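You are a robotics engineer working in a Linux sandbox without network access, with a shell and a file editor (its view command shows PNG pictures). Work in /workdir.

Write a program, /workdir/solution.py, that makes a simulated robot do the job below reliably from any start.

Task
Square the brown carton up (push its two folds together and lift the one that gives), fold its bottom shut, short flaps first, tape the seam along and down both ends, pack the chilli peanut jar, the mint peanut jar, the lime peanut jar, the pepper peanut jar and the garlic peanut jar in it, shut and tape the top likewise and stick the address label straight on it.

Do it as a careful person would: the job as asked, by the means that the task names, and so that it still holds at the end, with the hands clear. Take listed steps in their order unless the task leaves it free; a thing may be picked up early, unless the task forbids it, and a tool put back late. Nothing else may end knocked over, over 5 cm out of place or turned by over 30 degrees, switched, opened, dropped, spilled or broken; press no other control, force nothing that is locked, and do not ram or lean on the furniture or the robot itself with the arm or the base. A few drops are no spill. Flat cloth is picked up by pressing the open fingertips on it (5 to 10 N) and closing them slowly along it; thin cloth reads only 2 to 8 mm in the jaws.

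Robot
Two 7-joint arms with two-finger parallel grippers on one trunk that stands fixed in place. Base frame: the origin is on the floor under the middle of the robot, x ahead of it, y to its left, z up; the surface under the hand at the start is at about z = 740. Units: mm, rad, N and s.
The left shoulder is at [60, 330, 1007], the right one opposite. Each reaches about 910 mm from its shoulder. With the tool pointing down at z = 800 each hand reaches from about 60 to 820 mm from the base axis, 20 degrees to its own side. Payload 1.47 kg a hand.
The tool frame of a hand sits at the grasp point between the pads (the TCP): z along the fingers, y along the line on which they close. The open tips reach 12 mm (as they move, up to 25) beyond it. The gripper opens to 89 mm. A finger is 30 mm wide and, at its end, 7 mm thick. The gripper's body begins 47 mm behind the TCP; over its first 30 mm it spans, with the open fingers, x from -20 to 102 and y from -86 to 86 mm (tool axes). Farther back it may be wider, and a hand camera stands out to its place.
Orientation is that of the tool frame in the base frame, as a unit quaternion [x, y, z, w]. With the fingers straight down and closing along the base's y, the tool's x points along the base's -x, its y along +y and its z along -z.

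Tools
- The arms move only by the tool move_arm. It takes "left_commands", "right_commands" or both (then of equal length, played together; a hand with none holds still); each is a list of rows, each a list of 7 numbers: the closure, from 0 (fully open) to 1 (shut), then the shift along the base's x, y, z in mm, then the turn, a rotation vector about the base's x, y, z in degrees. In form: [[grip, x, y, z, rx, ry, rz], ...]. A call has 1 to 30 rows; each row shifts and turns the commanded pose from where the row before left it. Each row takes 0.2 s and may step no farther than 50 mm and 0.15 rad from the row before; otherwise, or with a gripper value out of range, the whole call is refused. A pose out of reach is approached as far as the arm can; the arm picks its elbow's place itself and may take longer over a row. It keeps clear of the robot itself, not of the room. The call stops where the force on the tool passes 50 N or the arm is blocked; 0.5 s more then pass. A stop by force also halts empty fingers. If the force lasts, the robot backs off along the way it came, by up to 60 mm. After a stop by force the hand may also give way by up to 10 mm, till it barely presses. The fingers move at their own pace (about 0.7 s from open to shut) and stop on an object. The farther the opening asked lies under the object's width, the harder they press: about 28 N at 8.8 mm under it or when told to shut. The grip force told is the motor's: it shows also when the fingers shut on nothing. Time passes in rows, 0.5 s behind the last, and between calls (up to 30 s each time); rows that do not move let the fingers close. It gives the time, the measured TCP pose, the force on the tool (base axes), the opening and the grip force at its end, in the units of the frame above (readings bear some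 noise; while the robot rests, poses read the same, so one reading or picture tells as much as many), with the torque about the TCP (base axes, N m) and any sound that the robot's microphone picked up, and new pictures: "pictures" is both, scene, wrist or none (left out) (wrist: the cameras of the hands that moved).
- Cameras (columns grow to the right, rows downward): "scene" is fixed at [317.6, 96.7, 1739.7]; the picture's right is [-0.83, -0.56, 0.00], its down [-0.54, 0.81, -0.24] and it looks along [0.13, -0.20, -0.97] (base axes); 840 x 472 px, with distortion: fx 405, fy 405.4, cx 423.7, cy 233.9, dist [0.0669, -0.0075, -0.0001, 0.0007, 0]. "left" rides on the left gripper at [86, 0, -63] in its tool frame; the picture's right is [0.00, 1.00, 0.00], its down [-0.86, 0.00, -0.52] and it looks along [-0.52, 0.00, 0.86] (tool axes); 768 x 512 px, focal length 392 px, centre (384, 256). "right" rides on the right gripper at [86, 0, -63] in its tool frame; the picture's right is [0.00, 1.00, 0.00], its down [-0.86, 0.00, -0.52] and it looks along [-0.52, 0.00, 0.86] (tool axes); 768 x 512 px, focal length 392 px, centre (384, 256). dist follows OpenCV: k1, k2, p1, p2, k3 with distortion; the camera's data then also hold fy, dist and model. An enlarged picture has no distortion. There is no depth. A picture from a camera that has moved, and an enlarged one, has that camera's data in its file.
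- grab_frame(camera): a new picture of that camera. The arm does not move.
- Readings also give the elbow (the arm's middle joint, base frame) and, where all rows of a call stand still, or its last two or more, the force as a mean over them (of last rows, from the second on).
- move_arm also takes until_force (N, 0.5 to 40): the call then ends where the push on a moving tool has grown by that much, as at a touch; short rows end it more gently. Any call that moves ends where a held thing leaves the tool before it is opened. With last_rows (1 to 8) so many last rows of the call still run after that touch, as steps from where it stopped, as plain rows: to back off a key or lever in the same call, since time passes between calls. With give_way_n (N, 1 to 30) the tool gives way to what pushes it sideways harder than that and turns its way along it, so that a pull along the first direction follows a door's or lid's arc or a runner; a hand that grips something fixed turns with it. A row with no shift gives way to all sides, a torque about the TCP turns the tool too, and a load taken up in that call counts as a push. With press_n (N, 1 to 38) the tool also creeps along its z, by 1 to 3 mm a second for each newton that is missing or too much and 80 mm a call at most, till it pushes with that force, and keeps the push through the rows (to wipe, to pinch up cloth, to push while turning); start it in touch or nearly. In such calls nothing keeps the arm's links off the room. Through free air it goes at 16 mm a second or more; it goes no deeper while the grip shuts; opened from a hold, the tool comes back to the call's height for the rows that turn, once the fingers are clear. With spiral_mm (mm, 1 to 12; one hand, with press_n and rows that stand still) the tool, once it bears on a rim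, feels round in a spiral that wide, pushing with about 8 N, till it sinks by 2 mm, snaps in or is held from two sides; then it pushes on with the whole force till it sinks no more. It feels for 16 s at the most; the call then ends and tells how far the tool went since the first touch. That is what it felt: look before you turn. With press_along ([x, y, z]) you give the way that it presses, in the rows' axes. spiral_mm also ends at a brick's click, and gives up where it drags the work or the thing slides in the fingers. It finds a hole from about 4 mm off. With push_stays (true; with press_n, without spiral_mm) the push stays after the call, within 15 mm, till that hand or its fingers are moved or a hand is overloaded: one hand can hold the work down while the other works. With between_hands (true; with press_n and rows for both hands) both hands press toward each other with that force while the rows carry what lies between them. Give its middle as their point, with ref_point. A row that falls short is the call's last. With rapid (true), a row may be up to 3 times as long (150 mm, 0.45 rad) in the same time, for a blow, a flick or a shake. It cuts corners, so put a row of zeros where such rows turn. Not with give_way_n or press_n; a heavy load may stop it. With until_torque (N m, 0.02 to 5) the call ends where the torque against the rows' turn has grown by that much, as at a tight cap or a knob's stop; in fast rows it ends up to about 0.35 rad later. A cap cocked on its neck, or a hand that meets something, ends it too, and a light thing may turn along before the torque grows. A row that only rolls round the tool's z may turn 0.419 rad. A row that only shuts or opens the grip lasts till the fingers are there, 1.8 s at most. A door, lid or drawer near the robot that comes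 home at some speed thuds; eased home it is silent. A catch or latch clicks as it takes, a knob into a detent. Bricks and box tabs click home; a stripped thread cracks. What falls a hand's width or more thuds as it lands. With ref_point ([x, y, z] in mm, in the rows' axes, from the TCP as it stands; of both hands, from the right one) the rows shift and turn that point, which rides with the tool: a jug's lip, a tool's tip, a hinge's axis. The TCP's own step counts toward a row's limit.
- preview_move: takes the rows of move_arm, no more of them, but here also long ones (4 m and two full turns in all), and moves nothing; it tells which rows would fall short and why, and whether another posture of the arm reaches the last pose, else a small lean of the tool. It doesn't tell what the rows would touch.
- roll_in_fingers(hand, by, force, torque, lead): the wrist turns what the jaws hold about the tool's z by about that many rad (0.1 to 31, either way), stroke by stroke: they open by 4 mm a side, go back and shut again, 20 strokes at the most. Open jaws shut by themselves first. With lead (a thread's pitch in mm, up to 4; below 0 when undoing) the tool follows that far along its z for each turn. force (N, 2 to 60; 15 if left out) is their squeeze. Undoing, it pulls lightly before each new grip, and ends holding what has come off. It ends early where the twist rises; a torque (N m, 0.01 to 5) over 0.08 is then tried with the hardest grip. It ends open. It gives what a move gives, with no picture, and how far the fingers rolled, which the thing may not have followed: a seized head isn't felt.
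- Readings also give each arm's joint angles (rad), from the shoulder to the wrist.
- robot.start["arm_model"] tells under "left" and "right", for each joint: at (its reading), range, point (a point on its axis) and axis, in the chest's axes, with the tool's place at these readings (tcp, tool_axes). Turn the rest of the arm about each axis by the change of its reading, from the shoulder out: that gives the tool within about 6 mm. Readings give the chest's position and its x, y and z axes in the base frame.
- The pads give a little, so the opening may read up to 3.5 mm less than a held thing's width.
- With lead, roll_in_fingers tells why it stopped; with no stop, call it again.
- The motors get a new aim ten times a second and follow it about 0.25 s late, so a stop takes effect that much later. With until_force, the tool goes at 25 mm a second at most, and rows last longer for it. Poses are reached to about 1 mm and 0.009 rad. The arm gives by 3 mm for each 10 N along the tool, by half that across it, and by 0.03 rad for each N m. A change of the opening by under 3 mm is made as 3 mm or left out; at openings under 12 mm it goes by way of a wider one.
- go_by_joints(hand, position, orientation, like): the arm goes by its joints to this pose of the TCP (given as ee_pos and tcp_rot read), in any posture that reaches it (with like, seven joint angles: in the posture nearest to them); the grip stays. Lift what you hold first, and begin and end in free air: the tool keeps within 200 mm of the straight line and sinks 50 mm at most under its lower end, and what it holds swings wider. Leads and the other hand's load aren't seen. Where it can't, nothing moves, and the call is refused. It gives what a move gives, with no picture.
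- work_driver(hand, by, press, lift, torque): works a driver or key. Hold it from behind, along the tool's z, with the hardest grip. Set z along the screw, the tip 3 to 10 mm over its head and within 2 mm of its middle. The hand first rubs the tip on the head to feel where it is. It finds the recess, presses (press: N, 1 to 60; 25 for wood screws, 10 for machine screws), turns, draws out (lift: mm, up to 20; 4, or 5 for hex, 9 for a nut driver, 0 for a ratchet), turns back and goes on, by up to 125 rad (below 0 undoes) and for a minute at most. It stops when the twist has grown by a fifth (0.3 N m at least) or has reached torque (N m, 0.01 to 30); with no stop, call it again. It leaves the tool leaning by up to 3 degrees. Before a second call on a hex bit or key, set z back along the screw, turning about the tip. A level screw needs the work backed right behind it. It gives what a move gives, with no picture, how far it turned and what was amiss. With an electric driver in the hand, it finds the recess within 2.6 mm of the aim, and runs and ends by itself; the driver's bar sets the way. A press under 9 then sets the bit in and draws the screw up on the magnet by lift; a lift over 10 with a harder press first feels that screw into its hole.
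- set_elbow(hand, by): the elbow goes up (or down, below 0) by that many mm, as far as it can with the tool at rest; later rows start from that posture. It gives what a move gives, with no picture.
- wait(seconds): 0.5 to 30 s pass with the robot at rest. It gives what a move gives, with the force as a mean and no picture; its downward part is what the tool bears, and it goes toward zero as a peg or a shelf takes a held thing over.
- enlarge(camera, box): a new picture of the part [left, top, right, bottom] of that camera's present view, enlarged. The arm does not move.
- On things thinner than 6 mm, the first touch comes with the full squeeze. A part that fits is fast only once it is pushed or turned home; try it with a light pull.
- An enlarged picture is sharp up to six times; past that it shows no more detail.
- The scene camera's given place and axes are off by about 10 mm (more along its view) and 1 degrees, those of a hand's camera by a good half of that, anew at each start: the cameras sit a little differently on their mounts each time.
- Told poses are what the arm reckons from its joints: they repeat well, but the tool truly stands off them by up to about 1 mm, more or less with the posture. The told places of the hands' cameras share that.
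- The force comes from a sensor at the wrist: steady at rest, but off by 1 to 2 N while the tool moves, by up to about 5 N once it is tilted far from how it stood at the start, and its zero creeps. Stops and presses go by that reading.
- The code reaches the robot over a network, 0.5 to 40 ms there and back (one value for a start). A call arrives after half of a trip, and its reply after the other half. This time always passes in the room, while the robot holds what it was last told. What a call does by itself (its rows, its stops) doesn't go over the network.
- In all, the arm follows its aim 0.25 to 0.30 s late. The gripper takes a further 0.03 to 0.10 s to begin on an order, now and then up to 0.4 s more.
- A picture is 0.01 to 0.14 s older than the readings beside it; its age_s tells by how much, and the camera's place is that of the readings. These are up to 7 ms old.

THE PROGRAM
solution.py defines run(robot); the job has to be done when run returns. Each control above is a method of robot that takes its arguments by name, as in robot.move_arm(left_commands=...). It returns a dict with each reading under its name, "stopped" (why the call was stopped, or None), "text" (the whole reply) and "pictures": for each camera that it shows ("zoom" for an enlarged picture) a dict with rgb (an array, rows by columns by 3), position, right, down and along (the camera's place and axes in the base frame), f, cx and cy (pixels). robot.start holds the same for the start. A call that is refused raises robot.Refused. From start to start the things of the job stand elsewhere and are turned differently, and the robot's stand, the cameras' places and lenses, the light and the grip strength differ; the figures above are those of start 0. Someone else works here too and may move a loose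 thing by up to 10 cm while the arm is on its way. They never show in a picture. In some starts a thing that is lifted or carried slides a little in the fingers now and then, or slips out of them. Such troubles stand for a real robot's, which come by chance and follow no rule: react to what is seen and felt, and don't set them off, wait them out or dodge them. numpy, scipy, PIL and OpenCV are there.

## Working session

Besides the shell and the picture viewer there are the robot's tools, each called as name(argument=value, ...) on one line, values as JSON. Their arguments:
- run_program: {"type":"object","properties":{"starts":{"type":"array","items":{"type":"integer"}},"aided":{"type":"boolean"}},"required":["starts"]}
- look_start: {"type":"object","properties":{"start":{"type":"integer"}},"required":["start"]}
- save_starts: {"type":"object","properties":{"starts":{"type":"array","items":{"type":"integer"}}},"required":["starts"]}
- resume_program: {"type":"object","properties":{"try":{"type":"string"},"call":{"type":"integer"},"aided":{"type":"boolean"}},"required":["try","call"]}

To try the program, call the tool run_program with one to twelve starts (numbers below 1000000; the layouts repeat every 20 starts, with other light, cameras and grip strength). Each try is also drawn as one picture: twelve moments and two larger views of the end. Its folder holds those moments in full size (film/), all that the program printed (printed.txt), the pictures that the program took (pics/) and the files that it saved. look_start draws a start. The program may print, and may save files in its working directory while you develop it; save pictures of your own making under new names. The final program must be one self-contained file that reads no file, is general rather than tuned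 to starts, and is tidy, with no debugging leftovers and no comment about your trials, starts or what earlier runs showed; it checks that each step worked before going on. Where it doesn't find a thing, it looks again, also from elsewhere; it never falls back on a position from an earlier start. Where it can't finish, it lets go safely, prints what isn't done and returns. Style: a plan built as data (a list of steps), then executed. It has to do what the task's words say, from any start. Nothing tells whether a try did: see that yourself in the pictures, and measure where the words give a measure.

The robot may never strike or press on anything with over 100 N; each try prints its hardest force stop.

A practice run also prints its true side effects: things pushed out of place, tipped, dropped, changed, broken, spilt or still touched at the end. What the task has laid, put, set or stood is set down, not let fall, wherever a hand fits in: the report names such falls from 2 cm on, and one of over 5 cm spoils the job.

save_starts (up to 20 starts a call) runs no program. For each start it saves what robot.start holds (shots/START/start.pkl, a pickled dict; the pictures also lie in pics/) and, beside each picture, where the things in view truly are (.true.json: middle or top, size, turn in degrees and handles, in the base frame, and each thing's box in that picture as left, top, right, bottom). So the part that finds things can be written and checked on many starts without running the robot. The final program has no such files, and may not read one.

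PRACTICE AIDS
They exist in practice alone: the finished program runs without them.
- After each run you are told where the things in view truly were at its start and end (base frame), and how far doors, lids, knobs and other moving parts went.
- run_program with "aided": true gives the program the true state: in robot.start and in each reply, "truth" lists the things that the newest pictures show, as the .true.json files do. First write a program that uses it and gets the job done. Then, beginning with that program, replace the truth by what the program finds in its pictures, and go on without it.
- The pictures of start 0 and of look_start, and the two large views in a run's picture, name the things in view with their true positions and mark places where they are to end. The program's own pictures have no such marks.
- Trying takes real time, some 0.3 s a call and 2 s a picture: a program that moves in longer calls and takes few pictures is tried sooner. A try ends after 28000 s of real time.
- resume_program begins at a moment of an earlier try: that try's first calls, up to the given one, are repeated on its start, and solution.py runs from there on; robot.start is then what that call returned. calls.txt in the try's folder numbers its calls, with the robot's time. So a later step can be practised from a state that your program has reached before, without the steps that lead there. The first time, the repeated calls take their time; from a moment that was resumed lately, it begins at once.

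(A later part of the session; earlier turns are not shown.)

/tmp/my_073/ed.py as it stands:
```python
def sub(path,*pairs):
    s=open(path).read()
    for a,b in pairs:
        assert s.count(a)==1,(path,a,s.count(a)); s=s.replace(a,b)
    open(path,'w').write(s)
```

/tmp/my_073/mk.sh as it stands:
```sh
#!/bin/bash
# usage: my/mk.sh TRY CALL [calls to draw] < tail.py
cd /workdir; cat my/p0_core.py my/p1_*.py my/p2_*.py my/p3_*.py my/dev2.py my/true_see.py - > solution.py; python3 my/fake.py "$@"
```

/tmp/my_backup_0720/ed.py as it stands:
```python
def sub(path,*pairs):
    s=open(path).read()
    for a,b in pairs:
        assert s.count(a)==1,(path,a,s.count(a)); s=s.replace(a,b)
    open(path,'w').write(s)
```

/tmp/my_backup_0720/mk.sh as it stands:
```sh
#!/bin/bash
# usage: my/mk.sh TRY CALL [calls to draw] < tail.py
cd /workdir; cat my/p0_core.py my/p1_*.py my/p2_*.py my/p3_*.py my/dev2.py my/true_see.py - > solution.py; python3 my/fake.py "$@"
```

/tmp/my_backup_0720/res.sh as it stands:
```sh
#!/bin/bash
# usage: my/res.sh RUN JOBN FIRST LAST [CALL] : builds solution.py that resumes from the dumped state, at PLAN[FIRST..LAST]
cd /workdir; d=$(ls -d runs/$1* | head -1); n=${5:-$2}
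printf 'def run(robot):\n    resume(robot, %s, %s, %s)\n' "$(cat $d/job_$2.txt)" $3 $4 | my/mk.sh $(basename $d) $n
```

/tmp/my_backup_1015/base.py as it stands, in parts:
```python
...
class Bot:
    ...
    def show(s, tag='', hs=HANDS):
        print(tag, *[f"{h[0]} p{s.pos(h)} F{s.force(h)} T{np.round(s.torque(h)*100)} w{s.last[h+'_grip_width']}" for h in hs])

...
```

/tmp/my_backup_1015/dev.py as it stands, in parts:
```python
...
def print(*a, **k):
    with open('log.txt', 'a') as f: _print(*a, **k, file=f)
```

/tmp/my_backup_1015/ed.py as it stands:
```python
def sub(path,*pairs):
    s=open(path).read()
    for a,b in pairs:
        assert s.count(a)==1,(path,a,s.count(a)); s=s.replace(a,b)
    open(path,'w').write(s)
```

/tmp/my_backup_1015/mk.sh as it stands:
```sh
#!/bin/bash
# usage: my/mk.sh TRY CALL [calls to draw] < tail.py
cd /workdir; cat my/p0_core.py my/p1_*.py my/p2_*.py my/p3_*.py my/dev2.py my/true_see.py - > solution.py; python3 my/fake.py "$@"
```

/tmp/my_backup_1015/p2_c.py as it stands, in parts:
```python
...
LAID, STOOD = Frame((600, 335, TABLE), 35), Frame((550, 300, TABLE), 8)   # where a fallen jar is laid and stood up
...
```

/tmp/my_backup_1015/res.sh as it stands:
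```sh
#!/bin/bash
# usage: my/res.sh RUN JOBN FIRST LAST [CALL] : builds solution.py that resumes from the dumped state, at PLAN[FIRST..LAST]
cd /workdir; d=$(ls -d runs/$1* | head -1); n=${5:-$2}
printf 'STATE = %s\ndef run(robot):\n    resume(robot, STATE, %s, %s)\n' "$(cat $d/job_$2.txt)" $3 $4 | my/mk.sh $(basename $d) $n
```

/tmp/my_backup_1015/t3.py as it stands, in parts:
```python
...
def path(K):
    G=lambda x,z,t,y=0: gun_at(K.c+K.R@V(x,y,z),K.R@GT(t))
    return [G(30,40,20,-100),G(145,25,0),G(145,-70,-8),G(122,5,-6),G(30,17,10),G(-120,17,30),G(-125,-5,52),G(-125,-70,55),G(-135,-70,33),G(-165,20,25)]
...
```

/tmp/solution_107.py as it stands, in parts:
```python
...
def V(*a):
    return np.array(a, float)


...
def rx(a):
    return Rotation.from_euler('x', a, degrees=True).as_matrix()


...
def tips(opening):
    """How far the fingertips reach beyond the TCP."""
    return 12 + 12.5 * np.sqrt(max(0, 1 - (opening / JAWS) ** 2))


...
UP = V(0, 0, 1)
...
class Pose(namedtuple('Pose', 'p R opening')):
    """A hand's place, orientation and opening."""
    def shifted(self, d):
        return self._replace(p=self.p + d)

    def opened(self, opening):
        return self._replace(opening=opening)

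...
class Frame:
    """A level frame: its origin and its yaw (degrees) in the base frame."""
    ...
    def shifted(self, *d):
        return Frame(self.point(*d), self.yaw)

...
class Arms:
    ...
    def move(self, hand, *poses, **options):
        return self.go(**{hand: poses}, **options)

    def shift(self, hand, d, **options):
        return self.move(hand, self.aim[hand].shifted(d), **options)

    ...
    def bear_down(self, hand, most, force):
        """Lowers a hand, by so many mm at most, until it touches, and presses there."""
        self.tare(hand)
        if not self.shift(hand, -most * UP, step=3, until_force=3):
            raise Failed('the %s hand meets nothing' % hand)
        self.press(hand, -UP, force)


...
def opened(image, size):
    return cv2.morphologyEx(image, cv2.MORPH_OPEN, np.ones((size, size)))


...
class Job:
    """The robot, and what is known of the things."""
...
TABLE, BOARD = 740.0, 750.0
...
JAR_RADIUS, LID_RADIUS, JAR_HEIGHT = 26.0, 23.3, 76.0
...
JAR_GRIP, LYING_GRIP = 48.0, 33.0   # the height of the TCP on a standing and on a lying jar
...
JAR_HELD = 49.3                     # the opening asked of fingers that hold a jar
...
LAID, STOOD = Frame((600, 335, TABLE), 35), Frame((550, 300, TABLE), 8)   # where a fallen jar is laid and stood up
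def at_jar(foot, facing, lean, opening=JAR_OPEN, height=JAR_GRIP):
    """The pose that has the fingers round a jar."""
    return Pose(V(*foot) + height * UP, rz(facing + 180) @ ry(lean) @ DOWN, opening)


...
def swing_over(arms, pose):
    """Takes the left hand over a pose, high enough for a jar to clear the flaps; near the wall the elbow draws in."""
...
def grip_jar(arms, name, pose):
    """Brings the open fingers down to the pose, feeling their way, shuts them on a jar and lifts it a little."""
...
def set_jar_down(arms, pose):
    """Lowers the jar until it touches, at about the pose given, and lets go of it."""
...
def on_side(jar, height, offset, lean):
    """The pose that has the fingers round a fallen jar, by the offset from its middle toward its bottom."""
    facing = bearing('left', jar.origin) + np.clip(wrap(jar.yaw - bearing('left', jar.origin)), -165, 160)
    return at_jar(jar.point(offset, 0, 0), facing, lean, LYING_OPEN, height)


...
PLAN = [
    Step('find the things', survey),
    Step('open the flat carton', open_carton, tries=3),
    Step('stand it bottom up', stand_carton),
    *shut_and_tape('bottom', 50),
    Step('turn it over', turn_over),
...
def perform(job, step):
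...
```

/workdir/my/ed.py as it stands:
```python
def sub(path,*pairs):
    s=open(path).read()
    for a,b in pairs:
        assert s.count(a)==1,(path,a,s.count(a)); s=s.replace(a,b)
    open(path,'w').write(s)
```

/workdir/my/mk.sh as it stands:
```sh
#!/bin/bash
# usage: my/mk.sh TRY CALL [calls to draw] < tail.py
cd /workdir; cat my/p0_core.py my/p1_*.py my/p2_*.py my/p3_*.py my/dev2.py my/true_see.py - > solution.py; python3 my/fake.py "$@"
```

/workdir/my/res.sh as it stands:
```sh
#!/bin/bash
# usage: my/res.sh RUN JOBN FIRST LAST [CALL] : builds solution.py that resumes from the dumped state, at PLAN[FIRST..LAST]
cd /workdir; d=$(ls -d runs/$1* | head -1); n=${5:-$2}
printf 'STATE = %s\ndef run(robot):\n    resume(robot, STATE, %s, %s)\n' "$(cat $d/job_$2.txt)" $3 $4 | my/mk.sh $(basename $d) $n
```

View /workdir/runs/107_start111/film.png

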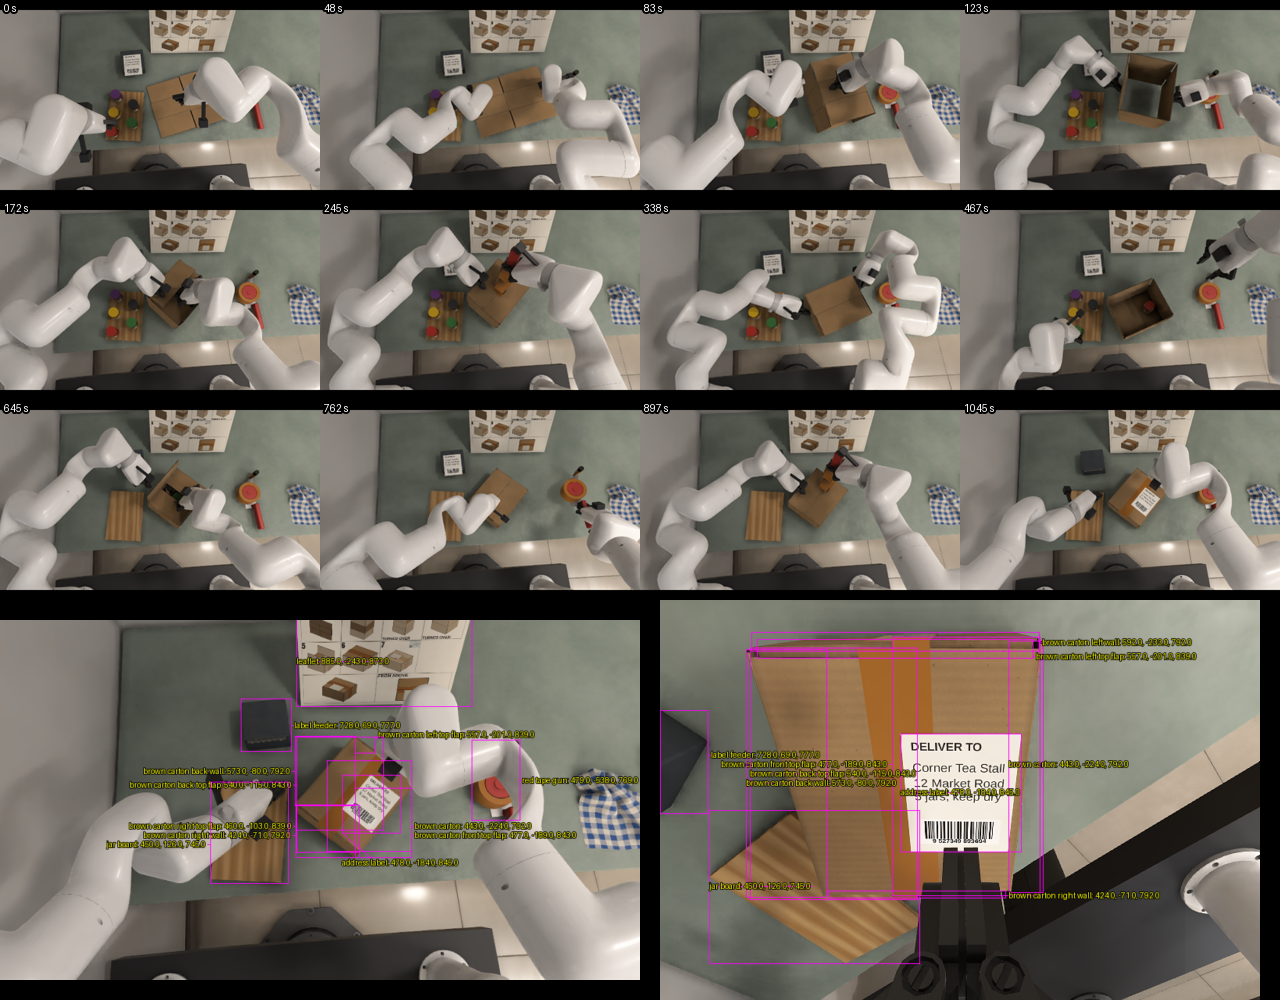

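```bash
cd /workdir && cat > my/ver.py <<'EOF'
"""montage for each run: bottom legs, jars, top legs, label"""
import sys,glob,os,cv2,numpy as np
rows=[]
for d in sys.argv[1:]:
    pics={int(os.path.basename(f).split('_')[0]):f for f in glob.glob(d+'/pics/*.png') if int(os.path.basename(f).split('_')[0])>60}
    ns=sorted(pics)
    quads=[n for n in ns if all(n+k in pics for k in range(4)) and [pics[n+k][-6] for k in range(4)]==list('fhfh')]
    pairs=[n for n in ns if n+1 in pics and 'left' in pics[n] and 'right' in pics[n+1]]
    # last quad of each side
    gaps=np.diff(quads); k=int(np.argmax(gaps)); q1,q2first,q2=quads[k],quads[k+1],quads[-1]
    jar=[n for n in pairs if n<q2first-20][-1]
    ims=[]
    for n,crop in ((q1+2,(130,640,60,400)),(q1+3,(130,640,60,400)),(jar+1,(84,684,0,400)),(q2+2,(130,640,60,400)),(q2+3,(130,640,60,400)),(ns[-1],(84,684,0,400))):
        im=cv2.imread(pics[n])[crop[2]:crop[3],crop[0]:crop[1]]
        im=cv2.resize(im,(300,200),interpolation=cv2.INTER_AREA)
        if n==jar+1: im=(255*(im/255.)**0.6).astype(np.uint8)
        cv2.putText(im,'%s %d'%(d.split('start')[-1],n),(4,14),0,0.45,(0,255,255),1); ims.append(im)
    rows.append(np.hstack(ims))
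cv2.imwrite('my/a.png',np.vstack(rows))
EOF
python3 my/ver.py runs/107_start11[0-4] && cp my/a.png my/b.png && python3 my/ver.py runs/107_start115 runs/107_start12*
```

```text
(no output)
```

View /workdir/my/b.png

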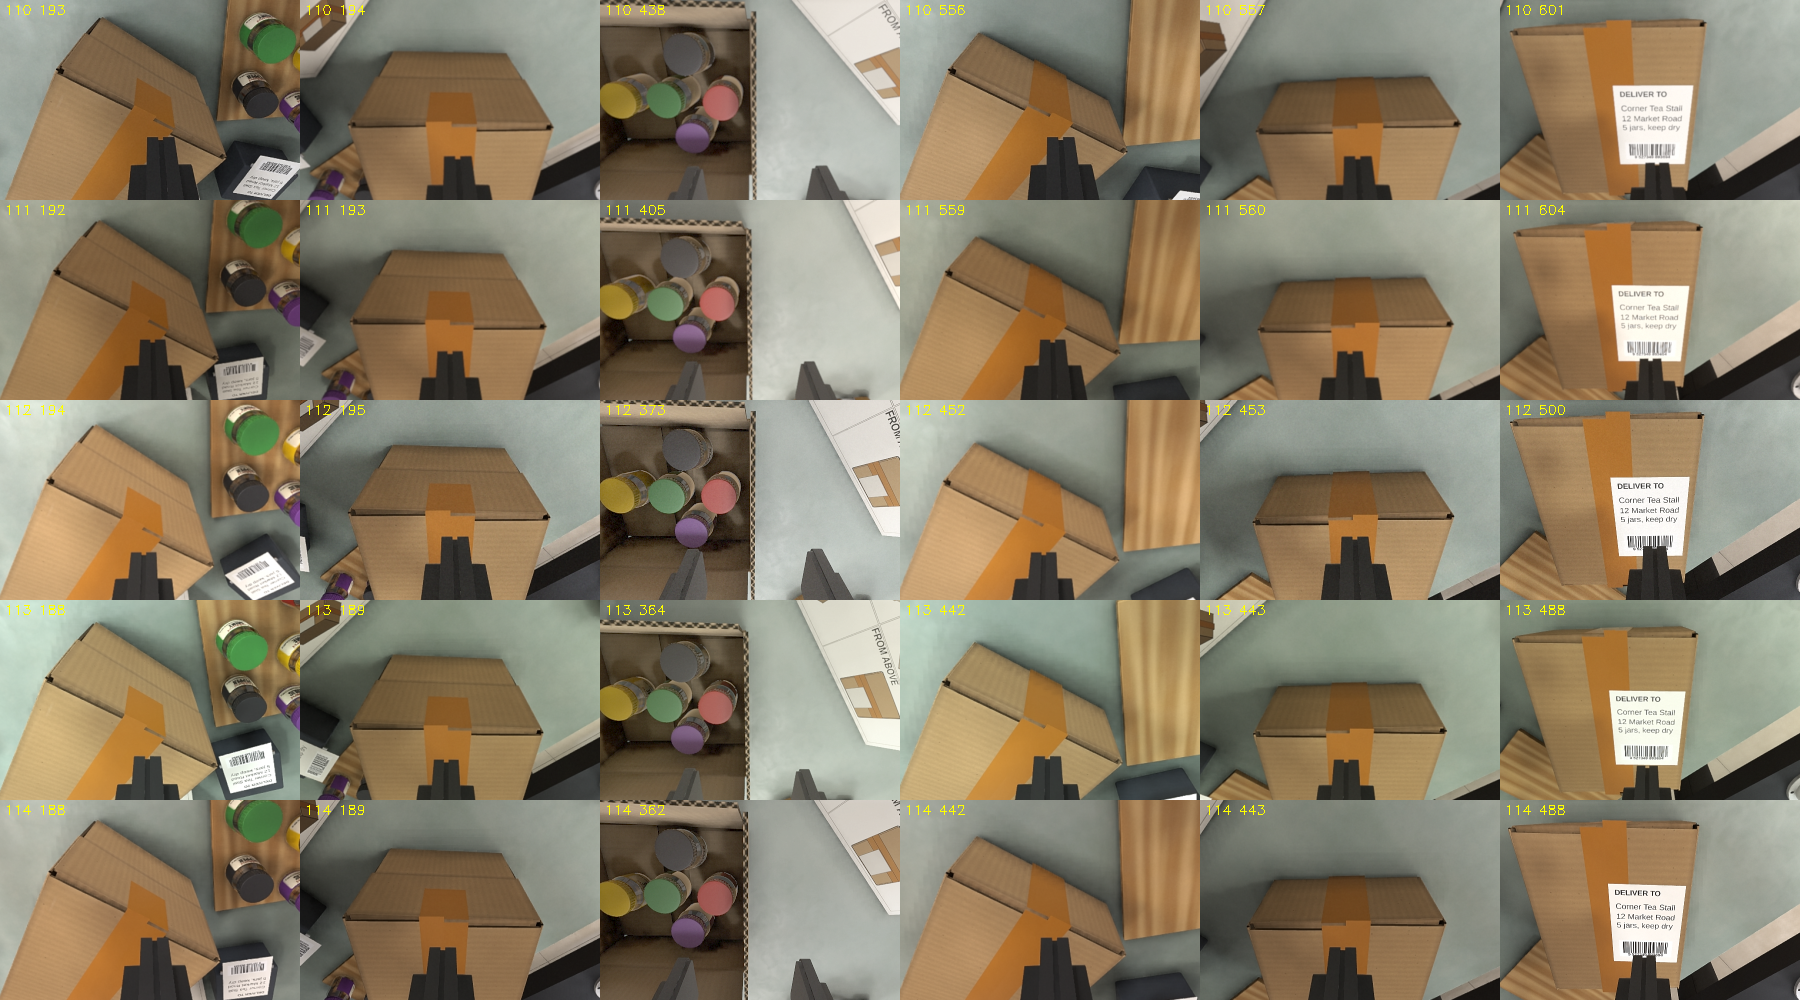

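View /workdir/my/a.png

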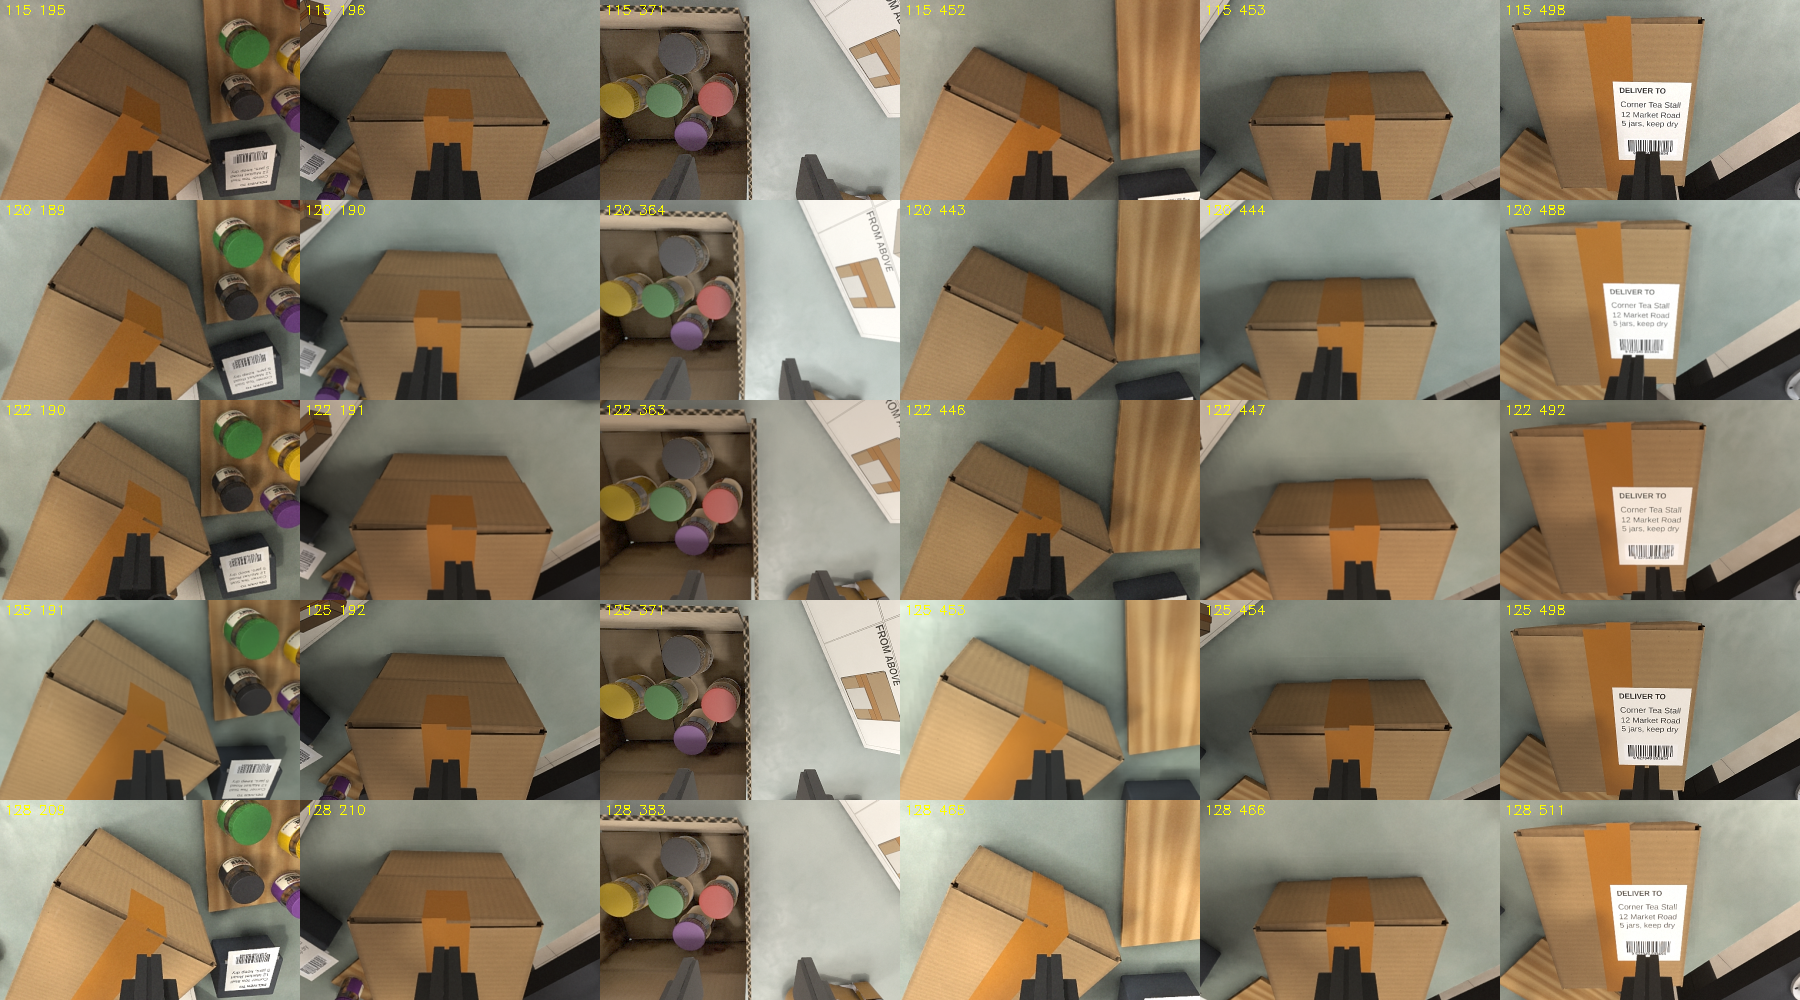

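```bash
cd /workdir && cat my/true_see.py | head -120; my/res.sh 093_start208 300 16 16 309 2>&1 | tail -5
```

```text
import pickle
_Job = Job; _loc = {Shape: Shape.locate, Disc: Disc.locate}
LOG = None; FORCE_RETRY = FORCE_ENDS = False
def true_frame(name, guess):
    T = LOG.truth
    if DRY and not T:
        for c in ('scene', 'left', 'right'): T.update({t['name']: t for t in json.load(open(f'/workdir/shots/{TRY if TRY.isdigit() else TRY.split("start")[1]}/pics/000_{c}.true.json'))['things']})
    z = guess.origin[2]
    if name == 'flat carton': t = T['brown carton']; return Frame((*t['centre'][:2], z), t['yaw'] + 90)
    if name == 'tape gun':
        if DRY and 'red tape gun' not in T: import os; g = eval(os.environ.get('GUN', '411,-552,0')); return Frame((*g[:2], 769), g[2])
        t = T['red tape gun']; return Frame(t['handles'][0], t['yaw'])
    if name == 'address label': t = T[name]; return Frame((*t['centre'][:2], z), guess.yaw + wrap(t['yaw'] + 90 - guess.yaw, 180))
    if name.startswith('fallen'): t = T[name[7:].replace('jar', 'peanut jar')]; print('      truly', {k: v for k, v in t.items() if k not in ('name', 'size', 'box')}); return Frame((*t['centre'][:2], z), guess.yaw)
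    if name.endswith('jar'): t = T[name.replace('jar', 'peanut jar')]; return Frame(V(*t['centre']) - (0, 0, 38), guess.yaw)
    if name == 'carton' and not DRY:
        a, b = T['brown carton'], T['brown carton back wall']
        return Frame((*(V(*a['centre']) + b['centre'])[:2] / 2, z), guess.yaw + wrap(a['yaw'] - guess.yaw, 90))
def locate(shape, views, guess, reach, swing):
    try: true = true_frame(shape.name, guess)
    except KeyError: true = None
    if DRY: return (true if true and LOG.n < 9 else guess), 1
    t = _time.time(); frame, fit = _loc[type(shape)](shape, views, guess, reach, swing)
    print(f'[{LOG.n}] see {shape.name} {frame.origin} {frame.yaw:.1f} fit {fit:.2f} moved {np.linalg.norm(frame.origin - guess.origin):.0f}',
          f'err {true.local(frame.origin)} {frame.yaw - true.yaw:.1f}' if true else '', f'{_time.time() - t:.1f}s')
    pickle.dump(dict(views=[(cv2.imencode('.png', v.rgb)[1], v.f, v.middle, v.place, v.axes) for v in views], casts=[np.log(cv2.GaussianBlur(v.rgb.astype(np.float32), (0, 0), 0.8) + 6)[0, 0] - v.logs[0, 0] for v in views], shape=tuple(shape), guess=(guess.origin, guess.yaw), reach=reach, swing=swing,
                     found=(frame.origin, frame.yaw), true=true and (true.origin, true.yaw)), open(f'see_{LOG.n:03d}_{shape.name.split()[0]}.pkl', 'wb'))
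    return frame, fit
Shape.locate = Disc.locate = locate
if DRY:
    calibrate = lambda *a: np.zeros(6)
    colour_cast = lambda *a: np.zeros(3)
    find_seam = find_long_edges = lambda view, carton, *a: carton
    class View:
        def __init__(s, *a): s.place = V(0, 0, 2000)
class Job(_Job):
    def __init__(s, robot, state=None):
        global LOG
        LOG = Log(robot); _Job.__init__(s, LOG); s.casts = {h: np.zeros(3) for h in HANDS}
        for h in HANDS:
            if s.arms.aim[h].opening < 30: s.arms.aim[h] = s.arms.aim[h].opened(0)
        if state:
            F = lambda v: Frame(v[1], v[2]) if isinstance(v, tuple) and v[0] == 'F' else {k: F(x) for k, x in v.items()} if isinstance(v, dict) else V(*v) if isinstance(v, list) else v
            for k, v in state.items():
                if k == 'aim': s.arms.aim = {h: Pose(V(*p), np.array(R), o) for h, (p, R, o) in v.items()}
                elif k in ('zero', 'holds'): setattr(s.arms, k, F(v))
                else: setattr(s, k, F(v))
def dump(job):
    F = lambda v: ('F', v.origin.tolist(), float(v.yaw)) if isinstance(v, Frame) else {k: F(x) for k, x in v.items()} if isinstance(v, dict) else v.tolist() if isinstance(v, (np.ndarray, np.floating)) else v
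    d = {k: F(v) for k, v in vars(job).items() if k not in ('robot', 'arms')}
    d.update(zero=F(job.arms.zero), holds=job.arms.holds, aim={h: (p.p.tolist(), p.R.tolist(), float(p.opening)) for h, p in job.arms.aim.items()})
    open(f'job_{LOG.n}.txt', 'w').write(repr(d))
def attempt(job, *steps):
    try:
        for f in steps:
            f, *a = f if isinstance(f, tuple) else (f,)
            f(job, *a); print('==', f.__name__, job.robot.n, 't', round(job.arms.reply['time'])); joints(job.arms); dump(job)
    except (Failed, job.robot.Refused) as e:
        print('FAILED', e); show(job.arms); joints(job.arms); peek(job.arms)
def camera_at(target, distance, yaw, pitch, opening=0):
    R = rz(yaw) @ ry(31.15 - pitch) @ DOWN
    return Pose(V(*target) - R @ V(-0.517, 0, 0.856) * distance - R @ V(86, 0, -63), R, opening)
_perform = perform
def perform(job, step):
    try: _perform(job, step)
    except Exception as e:
        print('FAILED', step.goal, '|', e); show(job.arms); joints(job.arms)
        if not DRY:
            for c in ('left', 'right', 'scene'): job.robot.grab_frame(camera=c)
            job.robot.carton()
        raise
    print('==', PLAN.index(step), step.goal, job.robot.n, 't', round(job.arms.reply['time']), *[np.round(job.arms.reply[h + '_joint angles'], 2).tolist() for h in HANDS]); dump(job)
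def resume(robot, state, first, last=99):
    job = Job(robot, state=state)
    try:
        for step in PLAN[first:last + 1]: perform(job, step)
    except (Failed, robot.Refused): pass
dry ok 25 calls 34 s {'left': array([ 0.7,  0.6,  0.5,  1.1, -0.1,  1.5,  1.4]), 'right': array([-0.1, -0.3,  0. ,  2.2,  0.1,  1.1, -0.5])}
```

resume_program(try="093_start208", call=309, aided=true)

```text
start 208: the program ran to its end; ended at 608 s after 29 calls; force stops 0; side effects: none; picture: runs/108_start208/film.png
truly, at the start (base frame, mm): brown carton middle [444.0, -131.0, 742.0], turned -84.0 degrees; chilli peanut jar middle [347.0, 170.0, 788.0], turned -102.0 degrees; brown carton inside top [399.0, -135.0, 838.0], turned -84.0 degrees; mint peanut jar middle [389.0, 76.0, 788.0], turned -93.0 degrees; lime peanut jar middle [439.0, 166.0, 788.0], turned -84.0 degrees; pepper peanut jar middle [481.0, 72.0, 788.0], turned -102.0 degrees; garlic peanut jar middle [531.0, 162.0, 788.0], turned -93.0 degrees; address label middle [673.0, 81.0, 815.0], turned -96.0 degrees; brown carton left wall middle [442.0, -111.0, 749.0], turned to 2.0 degrees (shut 90.0, open 0.0); brown carton left bottom flap middle [347.0, -120.0, 749.0], turned to 0.0 degrees (shut 90.0, open 0.0); brown carton front bottom flap middle [345.0, -141.0, 742.0], turned to 0.0 degrees (shut 90.0, open 0.0); brown carton left top flap middle [536.0, -102.0, 749.0], turned to 0.0 degrees (shut 90.0, open 0.0); brown carton front top flap middle [542.0, -122.0, 742.0], turned to 0.0 degrees (shut 90.0, open 0.0); brown carton back wall middle [462.0, -320.0, 752.0], turned to 178.0 degrees (shut 90.0, open 0.0); brown carton back bottom flap middle [364.0, -330.0, 752.0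], turned to 0.0 degrees (shut 90.0, open 0.0); brown carton back top flap middle [561.0, -310.0, 752.0], turned to 0.0 degrees (shut 90.0, open 0.0)
truly, at the end (base frame, mm): brown carton middle [347.0, -176.0, 792.0], turned 110.0 degrees; chilli peanut jar middle [465.0, -212.0, 785.0], turned -111.0 degrees; mint peanut jar middle [440.0, -140.0, 785.0], turned -141.0 degrees; lime peanut jar middle [422.0, -81.0, 785.0], turned 33.0 degrees; pepper peanut jar middle [507.0, -151.0, 785.0], turned -30.0 degrees; garlic peanut jar middle [400.0, -187.0, 785.0], turned -97.0 degrees; address label middle [673.0, 81.0, 815.0], turned -96.0 degrees; brown carton front top flap middle [348.0, -175.0, 891.0], turned to 1.2 degrees (shut 90.0, open 0.0); brown carton left top flap middle [476.0, -250.0, 887.0], turned to 0.0 degrees (shut 90.0, open 0.0); brown carton back top flap middle [526.0, -105.0, 891.0], turned to 1.3 degrees (shut 90.0, open 0.0); brown carton right top flap middle [397.0, -30.0, 887.0], turned to -0.6 degrees (shut 90.0, open 0.0); brown carton left wall middle [476.0, -250.0, 792.0], turned to 88.0 degrees (shut 90.0, open 0.0); brown carton back wall middle [527.0, -105.0, 792.0], turned to 92.0 degrees (shut 90.0, open 0.0); brown carton right wall middle [398.0, -30.0, 792.0], turned to 88.0 degrees (shut 90.0, open 0.0); brown carton front bottom flap middle [392.0, -159.0, 742.0], turned to 90.1 degrees (shut 90.0, open 0.0); brown carton left bottom flap middle [459.0, -205.0, 745.0], turned to 89.8 degrees (shut 90.0, open 0.0)
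truly, parts that move: brown carton left wall turns from 90 (shut) to 0 (open) degrees: 2 at the start, 2 to 128.3 on the way, 88 at the end; brown carton left bottom flap turns from 90 (shut) to 0 (open) degrees: 0 at the start, 0 to 90 on the way, 89.8 at the end; brown carton front bottom flap turns from 90 (shut) to 0 (open) degrees: 0 at the start, -5.5 to 90.3 on the way, 90.1 at the end; brown carton left top flap turns from 90 (shut) to 0 (open) degrees: 0 at the start, 0 to 0.1 on the way, 0 at the end; brown carton front top flap turns from 90 (shut) to 0 (open) degrees: 0 at the start, -0.5 to 1.9 on the way, 1.2 at the end; brown carton back wall turns from 90 (shut) to 0 (open) degrees: 178 at the start, 51.7 to 178 on the way, 92 at the end; brown carton back bottom flap turns from 90 (shut) to 0 (open) degrees: 0 at the start, -5.2 to 90.3 on the way, 90.1 at the end; brown carton back top flap turns from 90 (shut) to 0 (open) degrees: 0 at the start, -0.7 to 4.1 on the way, 1.3 at the end
```

```bash
cd /workdir && cut -c1-220 runs/108_start208/log.txt | head -40; echo ----; sed -n '/^== 15/,$p' runs/093_start208/log.txt | cut -c1-220 | head -40; sed -n '300,316p' runs/093_start208/calls.txt | cut -c1-150
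```

```text
   facing garlic 25 14
[4] see garlic jar [533. 161. 750.] 0.0 fit 0.83 moved 5 err [ 1. -1.  0.] 0.0 0.1s
[5] see garlic jar [533. 161. 750.] 0.0 fit 0.83 moved 0 err [ 1. -1.  0.] 0.0 0.1s
[8] lifted 16.5 l p[532.9 161.3 818.2] F[ 0.4  0.3 -0.8] w51.2
   [9 move_arm] heard: thud | stopped in row 7 (left hand): the held thing left the tool
Trying again: the garlic jar has slipped out of the fingers.
   facing garlic 25 14
[13] see garlic jar [534. 162. 750.] 0.0 fit 0.82 moved 1 err [0. 0. 0.] 0.0 0.1s
[14] see garlic jar [534. 162. 750.] 0.0 fit 0.83 moved 0 err [0. 0. 0.] 0.0 0.1s
[17] lifted 18.5 l p[534.  162.2 818.7] F[-0.1 -0.  -1.2] w51.2
[20] see carton [ 435.7 -138.7  838. ] -68.6 fit 0.83 moved 3 err [-2.2 -0.6  0. ] 1.4 0.9s
[21] see carton [ 434.1 -136.4  838. ] -68.8 fit 0.79 moved 6 err [-4.8 -1.3  0. ] 1.2 0.9s
   [25 move_arm] stopped in row 13 (left hand): touch
[25] touch l p[ 400.8 -186.9  795.3] F[ 0.3 -0.3  0.8] w51.2
[29] see garlic jar [ 399.6 -186.8  748. ] -71.0 fit 0.84 moved 1 err [-0.4 -0.3  1. ] 0.0 0.0s
== 16 pack the garlic peanut jar 29 t 608 [0.68, 0.62, 0.4, 1.08, -0.04, 1.52, 1.35] [-0.14, -0.31, 0.02, 2.18, 0.07, 1.14, -0.51]
----
== 15 pack the pepper peanut jar 300 t 549 [0.65, 0.61, 0.45, 1.14, -0.57, 1.4, -1.7] [-0.15, -0.31, 0.02, 2.18, 0.07, 1.14, -0.51]
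   facing garlic 25 14
[304] see garlic jar [532. 161. 750.] 0.0 fit 0.81 moved 4 err [ 1. -1.  0.] 0.0 0.0s
[305] see garlic jar [532. 161. 750.] 0.0 fit 0.81 moved 0 err [ 1. -1.  0.] 0.0 0.0s
[308] lifted 16.4 l p[531.7 160.9 817.5] F[-0.1 -0.3 -1.1] w51.2
   [309 move_arm] heard: thud | stopped in row 7 (left hand): the held thing left the tool
Trying again: the garlic jar has slipped out of the fingers.
   facing garlic 25 14
[313] see garlic jar [422.  51. 750.] 0.0 fit 0.00 moved 156 err [-223. -119.   22.] 0.0 0.0s
[315] see garlic jar [627. 175. 750.] 0.0 fit 0.24 moved 96 err [-18.   5.  22.] 0.0 0.0s
[317] see garlic jar [623. 174. 750.] 0.0 fit 0.28 moved 92 err [-22.   4.  22.] 0.0 0.0s
[319] see garlic jar [640. 173. 750.] 0.0 fit 0.23 moved 109 err [-5.  3. 22.] 0.0 0.0s
[325] see garlic jar [625. 167. 740.] 0.0 fit 0.33 moved 143 err [-20.  -3.  12.] 0.0 0.1s
[325] see garlic jar [620. 166. 750.] 0.0 fit 0.29 moved 138 err [-25.  -4.  22.] 0.0 0.1s
[325] see garlic jar [644. 215. 740.] 0.0 fit 0.02 moved 205 err [-1. 45. 12.] 0.0 0.1s
[325] see garlic jar [638. 219. 750.] 0.0 fit 0.01 moved 198 err [-7. 49. 22.] 0.0 0.1s
      truly {'centre': [645.0, 170.0, 766.0], 'yaw': -44.0, 'tilt': 90, 'foot_top_z': [736.0, 796.0]}
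[325] see fallen garlic jar [642.3 166.5 745. ] -130.5 fit 0.83 moved 159 err [-2.7 -3.5  0. ] -130.5 9.1s
      truly {'centre': [645.0, 170.0, 766.0], 'yaw': -44.0, 'tilt': 90, 'foot_top_z': [736.0, 796.0]}
[325] see fallen garlic jar [662.9 158.  745. ] -84.0 fit -0.12 moved 258 err [ 17.9 -12.    0. ] -84.0 5.9s
   grip (41.0, -8, -15) -32.6767456745292
      truly {'centre': [645.0, 170.0, 766.0], 'yaw': -44.0, 'tilt': 90, 'foot_top_z': [736.0, 796.0]}
[329] see fallen garlic jar [641.4 163.7 745. ] -129.6 fit 0.44 moved 3 err [7.1 1.4 0. ] 1.0 0.4s
   [330 move_arm] stopped in row 12 (left hand): touch
Trying again: something is in the way of the fingers.
   facing garlic 25 14
[336] see garlic jar [422.  51. 750.] 0.0 fit 0.00 moved 156 err [-223. -119.   22.] 0.0 0.0s
[338] see garlic jar [628. 176. 750.] 0.0 fit 0.24 moved 97 err [-17.   6.  22.] 0.0 0.0s
[340] see garlic jar [623. 175. 750.] 0.0 fit 0.27 moved 92 err [-22.   5.  22.] 0.0 0.0s
[342] see garlic jar [641. 171. 750.] 0.0 fit 0.22 moved 109 err [-4.  1. 22.] 0.0 0.0s
[347] see garlic jar [625. 167. 740.] 0.0 fit 0.33 moved 143 err [-20.  -3.  12.] 0.0 0.1s
[347] see garlic jar [620. 166. 750.] 0.0 fit 0.30 moved 138 err [-25.  -4.  22.] 0.0 0.1s
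[347] see garlic jar [643. 215. 740.] 0.0 fit 0.02 moved 204 err [-2. 45. 12.] 0.0 0.1s
[347] see garlic jar [638. 220. 750.] 0.0 fit 0.02 moved 197 err [-7. 50. 22.] 0.0 0.1s
      truly {'centre': [645.0, 170.0, 766.0], 'yaw': -44.0, 'tilt': 90, 'foot_top_z': [736.0, 796.0]}
[347] see fallen garlic jar [642.  166.7 745. ] -131.2 fit 0.82 moved 159 err [-3.  -3.3  0. ] -131.2 5.7s
      truly {'centre': [645.0, 170.0, 766.0], 'yaw': -44.0, 'tilt': 90, 'foot_top_z': [736.0, 796.0]}
[347] see fallen garlic jar [668.2 167.7 745. ] -50.4 fit -0.25 moved 255 err [23.2 -2.3  0. ] -50.4 5.6s
   grip (41.0, -8, -15) -32.899994844124464
      truly {'centre': [645.0, 170.0, 766.0], 'yaw': -44.0, 'tilt': 90, 'foot_top_z': [736.0, 796.0]}
300 548.8 s grab_frame
301 552.4 s go_by_joints
302 554.2 s move_arm
303 555.2 s wait
304 555.3 s grab_frame
305 555.4 s grab_frame
306 560.0 s move_arm
307 561.8 s move_arm
308 563.0 s move_arm
309 565.2 s move_arm
310 566.1 s go_by_joints
311 567.8 s move_arm
312 568.9 s wait
313 568.9 s grab_frame
314 570.4 s move_arm
315 570.4 s grab_frame
316 571.7 s move_arm
```

```bash
cd /workdir && cat my/topple.py; cat my/top.sh; cat my/h.sh; cat my/drop.py | head -40
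```

```text
def topple(job, name, x, y, facing):
    arms = job.arms; lean = SLOTS[name][3]
    take_jar(job, name)
    swing_over(arms, at_jar((x, y, 0), facing, lean))
    arms.move('left', at_jar((x, y, BOARD), facing, lean + 58, JAR_HELD, height=130), at_jar((x, y, BOARD), facing, lean + 58, JAR_HELD, height=48), step=20)
    arms.release('left', 80); arms.shift('left', 120 * UP); arms.move('left', at_jar((x, y, BOARD), facing, 0, 70, height=200))
def shoot(job):
    for y in (120, 350):
        swing_over(job.arms, V(490, y - 60, 0), 90, 20)
        v, = job.look('left')
        if not DRY: pickle.dump(dict(views=[(cv2.imencode('.png', v.rgb)[1], v.f, v.middle, v.place, v.axes)], casts=[job.casts['left']], shape=('a', [], 1), guess=None, found=None, true=None, y=y, truth={n: LOG.truth[n] for n in LOG.seen}), open(f'lying_{LOG.n}.pkl', 'wb'))
def data(robot, state, places):
    job = Job(robot, state=state)
    for k, (name, *place) in enumerate(places):
        with suppress(Missed): topple(job, name, *place)
        job.arms.set_jaws('left', 70); del job.jars[name]
        if k in (0, 2, 4): shoot(job)
def drystand(robot, state, places):
    job = Job(robot, state=state)
    for x, y, yaw in places:
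        sys.stdout.write(f'--- {x} {y} {yaw}\n')
        swing_over(job.arms, at_jar(V(490, 290, 0), 90, 20))
        job.jars['lime'] = stand_jar_up(job, 'lime', Frame((x, y, 745), yaw)); take_jar(job, 'lime'); swing_over(job.arms, at_jar(job.carton.origin, -70, -10))
import sys
def recover(robot, state, places):
    job = Job(robot, state=state)
    for name, *place in places:
        with suppress(Missed): topple(job, name, *place)
        try: perform(job, [s for s in PLAN if s.arguments == (name,)][0])
        except Failed: return
#!/bin/bash
cd /workdir; d=$(ls -d runs/$1* | head -1); n=$(grep "== 10" $d/log.txt | sed 's/.*packing //; s/ t .*//'); echo call $n
(cat my/topple.py; printf 'def run(robot):\n    %s(robot, %s, %s)\n' $2 "$(cat $d/job_$n.txt)" "$3") | my/mk.sh $(basename $d) $n | cut -c1-220
#!/bin/bash
# usage: my/h.sh HARNESS FUNC RUN JOBN CALL ARGS
cd /workdir; (cat my/$1; printf 'STATE = %s\ndef run(robot):\n    %s(robot, STATE, %s)\n' "$(cat runs/$3/job_$4.txt)" $2 "$6") | my/mk.sh $3 $5 | grep -v "link 8" | cut -c1-200 | head -30
def tell(job):
    if DRY: return
    job.robot.grab_frame(camera='scene'); t = job.robot.truth['red tape gun']
    print('  TRUE', 'red tape gun' in job.robot.seen, {k: v for k, v in t.items() if k not in ('name', 'size', 'box')})
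def drops(robot, state, rows):
    job = Job(robot, state=state); arms = job.arms
    for k in rows:
        arms.swing('right', over_gun(job.gun, 200, 0), POSTURES['over gun'])
        gun = job.close_in(GUN, job.gun, lambda frame: dict(right=[over_gun(frame, 110, 54)]))
        grasp_gun(arms, over_gun(gun, 0, 54)); job.gun_home = gun
        arms.move('right', over_gun(gun, 70, 0), step=8)
        track = arms.spell_out({'right': [*gun_way(job.carton), roller_at(job.carton, 60, 57, -20), roller_at(job.carton, 5, 35, -15)]}, 25, 5.5)['right']
        print('DROP', k, 'of', len(track), track[k].p)
        arms.holds['right'] = None
        arms.go(right=track[:k] + [p.opened(30) for p in (track + track[-1:] * 3)[k:k + 3]], rest=3)
        tell(job)
        try: bring_gun_home(job)
        except Failed as e: print('FAILED', e); tell(job); return
        tell(job)
```

```bash
cd /workdir && cat > my/jarh.py <<'EOF'
def lay_at(job, name, x, y, yaw):
    """takes the standing jar with a slanting hand and lays it on its side"""
    arms = job.arms
    jar = job.jars[name]
    swing_over(arms, at_jar(jar.origin, 8, 0))
    arms.move('left', at_jar(jar.origin + 90 * UP, 8, -35), turn=5)
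    grip_jar(arms, name, at_jar(jar.origin, 8, -35, height=41))
    arms.move('left', at_jar(STOOD.origin, 8, -35, JAR_HELD, 110), step=15)
    arms.move('left', *[at_jar(STOOD.origin, 8, lean, JAR_HELD, 110) for lean in (10, 55)], step=15, turn=5)
    there = Frame((x, y, TABLE), yaw)
    arms.move('left', on_side(there, 110, -3, 55).opened(JAR_HELD), step=15, turn=5)
    set_jar_down(arms, on_side(there, LYING_GRIP, -3, 55))
    arms.move('left', on_side(there, 160, 0, 0))
def shove(job, x, y, yaw, way):
    arms = job.arms
    axis = on_side(Frame((x, y, TABLE), yaw), JAR_RADIUS, 0, 0)
    R = axis.R @ rx(way[2])
    pose = Pose(axis.p - (tips(36) + 19) * R[:, 2], R, 36)
    arms.move('left', pose.shifted(90 * UP), pose.shifted(45 * UP), step=15)
    arms.bear_down('left', 65, 7)
    arms.shift('left', V(*way[:2], 0), step=4, rest=2, until_force=15)
    show(arms, 'shoved', ['left'])
    arms.shift('left', 120 * UP, step=10)
def feedertest(robot, state, a):
    job = Job(robot, state=state)
    x, y, yaw, way = a
    for _ in range(3):
        try: lay_at(job, 'garlic', x, y, yaw); break
        except Missed as e: print(e)
    shove(job, x, y, yaw, way)
    if not DRY:
        job.robot.grab_frame(camera='left'); job.robot.grab_frame(camera='scene'); print('TRUE', job.robot.truth['garlic peanut jar'])
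    with suppress(Failed): perform(job, PLAN[16])
EOF
my/h.sh jarh.py feedertest 093_start208 300 300 "(650, 255, 25, (8, -72, -25))"; python3 - <<'EOF'
import sys; sys.path.insert(0,'/tmp')
import solution_107 as s, numpy as np
ax=s.on_side(s.Frame((650,255,740),25),26,0,0)
print((ax.R@s.rx(-25))[:,2])
EOF
```

```text
call 3: left feeder -24.0 link 7 row 17
call 4: left feeder -24.0 link 7 row 0
call 5: left feeder -24.0 link 7 row 0
call 6: left feeder -7.0 link 7 row 0; left wall 3.0 link 3 row 9
call 7: left wall 3.0 link 3 row 0
call 15: left wall -36.0 link 3 row 6
call 17: left wall -46.0 link 3 row 21
call 18: left wall -46.0 link 3 row 0
call 19: left wall -46.0 link 3 row 0
call 20: left wall -47.0 link 3 row 0
call 21: left wall -47.0 link 3 row 0
call 24: left wall -4.0 link 3 row 0
call 25 swing left: wall 6
dry ok 44 calls 78 s {'left': array([ 0.7,  0.6,  0.5,  1.1, -0.1,  1.5,  1.4]), 'right': array([-0.1, -0.3,  0. ,  2.2,  0.1,  1.1, -0.5])}
[ 0.1786062  -0.38302222 -0.90630779]
```

```bash
cd /workdir && python3 - <<'EOF'
exec(open('/workdir/my/ed.py').read())
sub('my/jarh.py',
("swing_over(arms, at_jar(jar.origin, 8, 0))","swing_over(arms, at_jar(jar.origin, 70, 0))"),
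("at_jar(jar.origin + 90 * UP, 8, -35)","at_jar(jar.origin + 90 * UP, 70, -35)"),
("at_jar(jar.origin, 8, -35, height=41)","at_jar(jar.origin, 70, -35, height=41)"),
("    arms.move('left', at_jar(STOOD.origin, 8, -35, JAR_HELD, 110), step=15)\n","    swing_over(arms, at_jar(LAID.origin, 8, -35, JAR_HELD))\n    arms.move('left', at_jar(STOOD.origin, 8, -35, JAR_HELD, 110), step=15)\n"))
EOF
my/h.sh jarh.py feedertest 093_start208 300 300 "(630, 260, 20, (22, -76, -20))"
```

```text
call 7 swing left: UNREACHABLE 354; far from like [-0.16, 0.76, 1.13, 0.43, -0.79, 2.17, 0.37]
call 8: left UNREACHABLE -13.46 row 0 [ 596.  332. 1004.] q[-0.1  1.   0.1  0.5 -0.   2.3  0.2]; left jump -1.02 row 0; left stretched 0.43 row 1 [592. 329. 990.]
call 9: left jump -0.63 row 14
call 17: left wall 4.0 link 3 row 5
call 19: left wall -3.0 link 3 row 20
call 20: left wall -3.0 link 3 row 0
call 21: left wall -4.0 link 3 row 0
call 22: left wall -4.0 link 3 row 0
call 23: left wall -4.0 link 3 row 0
dry ok 46 calls 83 s {'left': array([ 0.7,  0.6,  0.5,  1.1, -0.1,  1.5,  1.4]), 'right': array([-0.1, -0.3,  0. ,  2.2,  0.1,  1.1, -0.5])}
```

```bash
cd /workdir && sed -i 's/swing_over(arms, at_jar(LAID.origin, 8, -35, JAR_HELD))/swing_over(arms, at_jar(V(550, 330, 740), 8, 0, JAR_HELD))/' my/jarh.py && my/h.sh jarh.py feedertest 093_start208 300 300 "(630, 262, 20, (20, -72, -12))"
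```

```text
call 9: left jump -0.72 row 14
dry ok 46 calls 82 s {'left': array([ 0.7,  0.6,  0.5,  1.1, -0.1,  1.5,  1.4]), 'right': array([-0.1, -0.3,  0. ,  2.2,  0.1,  1.1, -0.5])}
```

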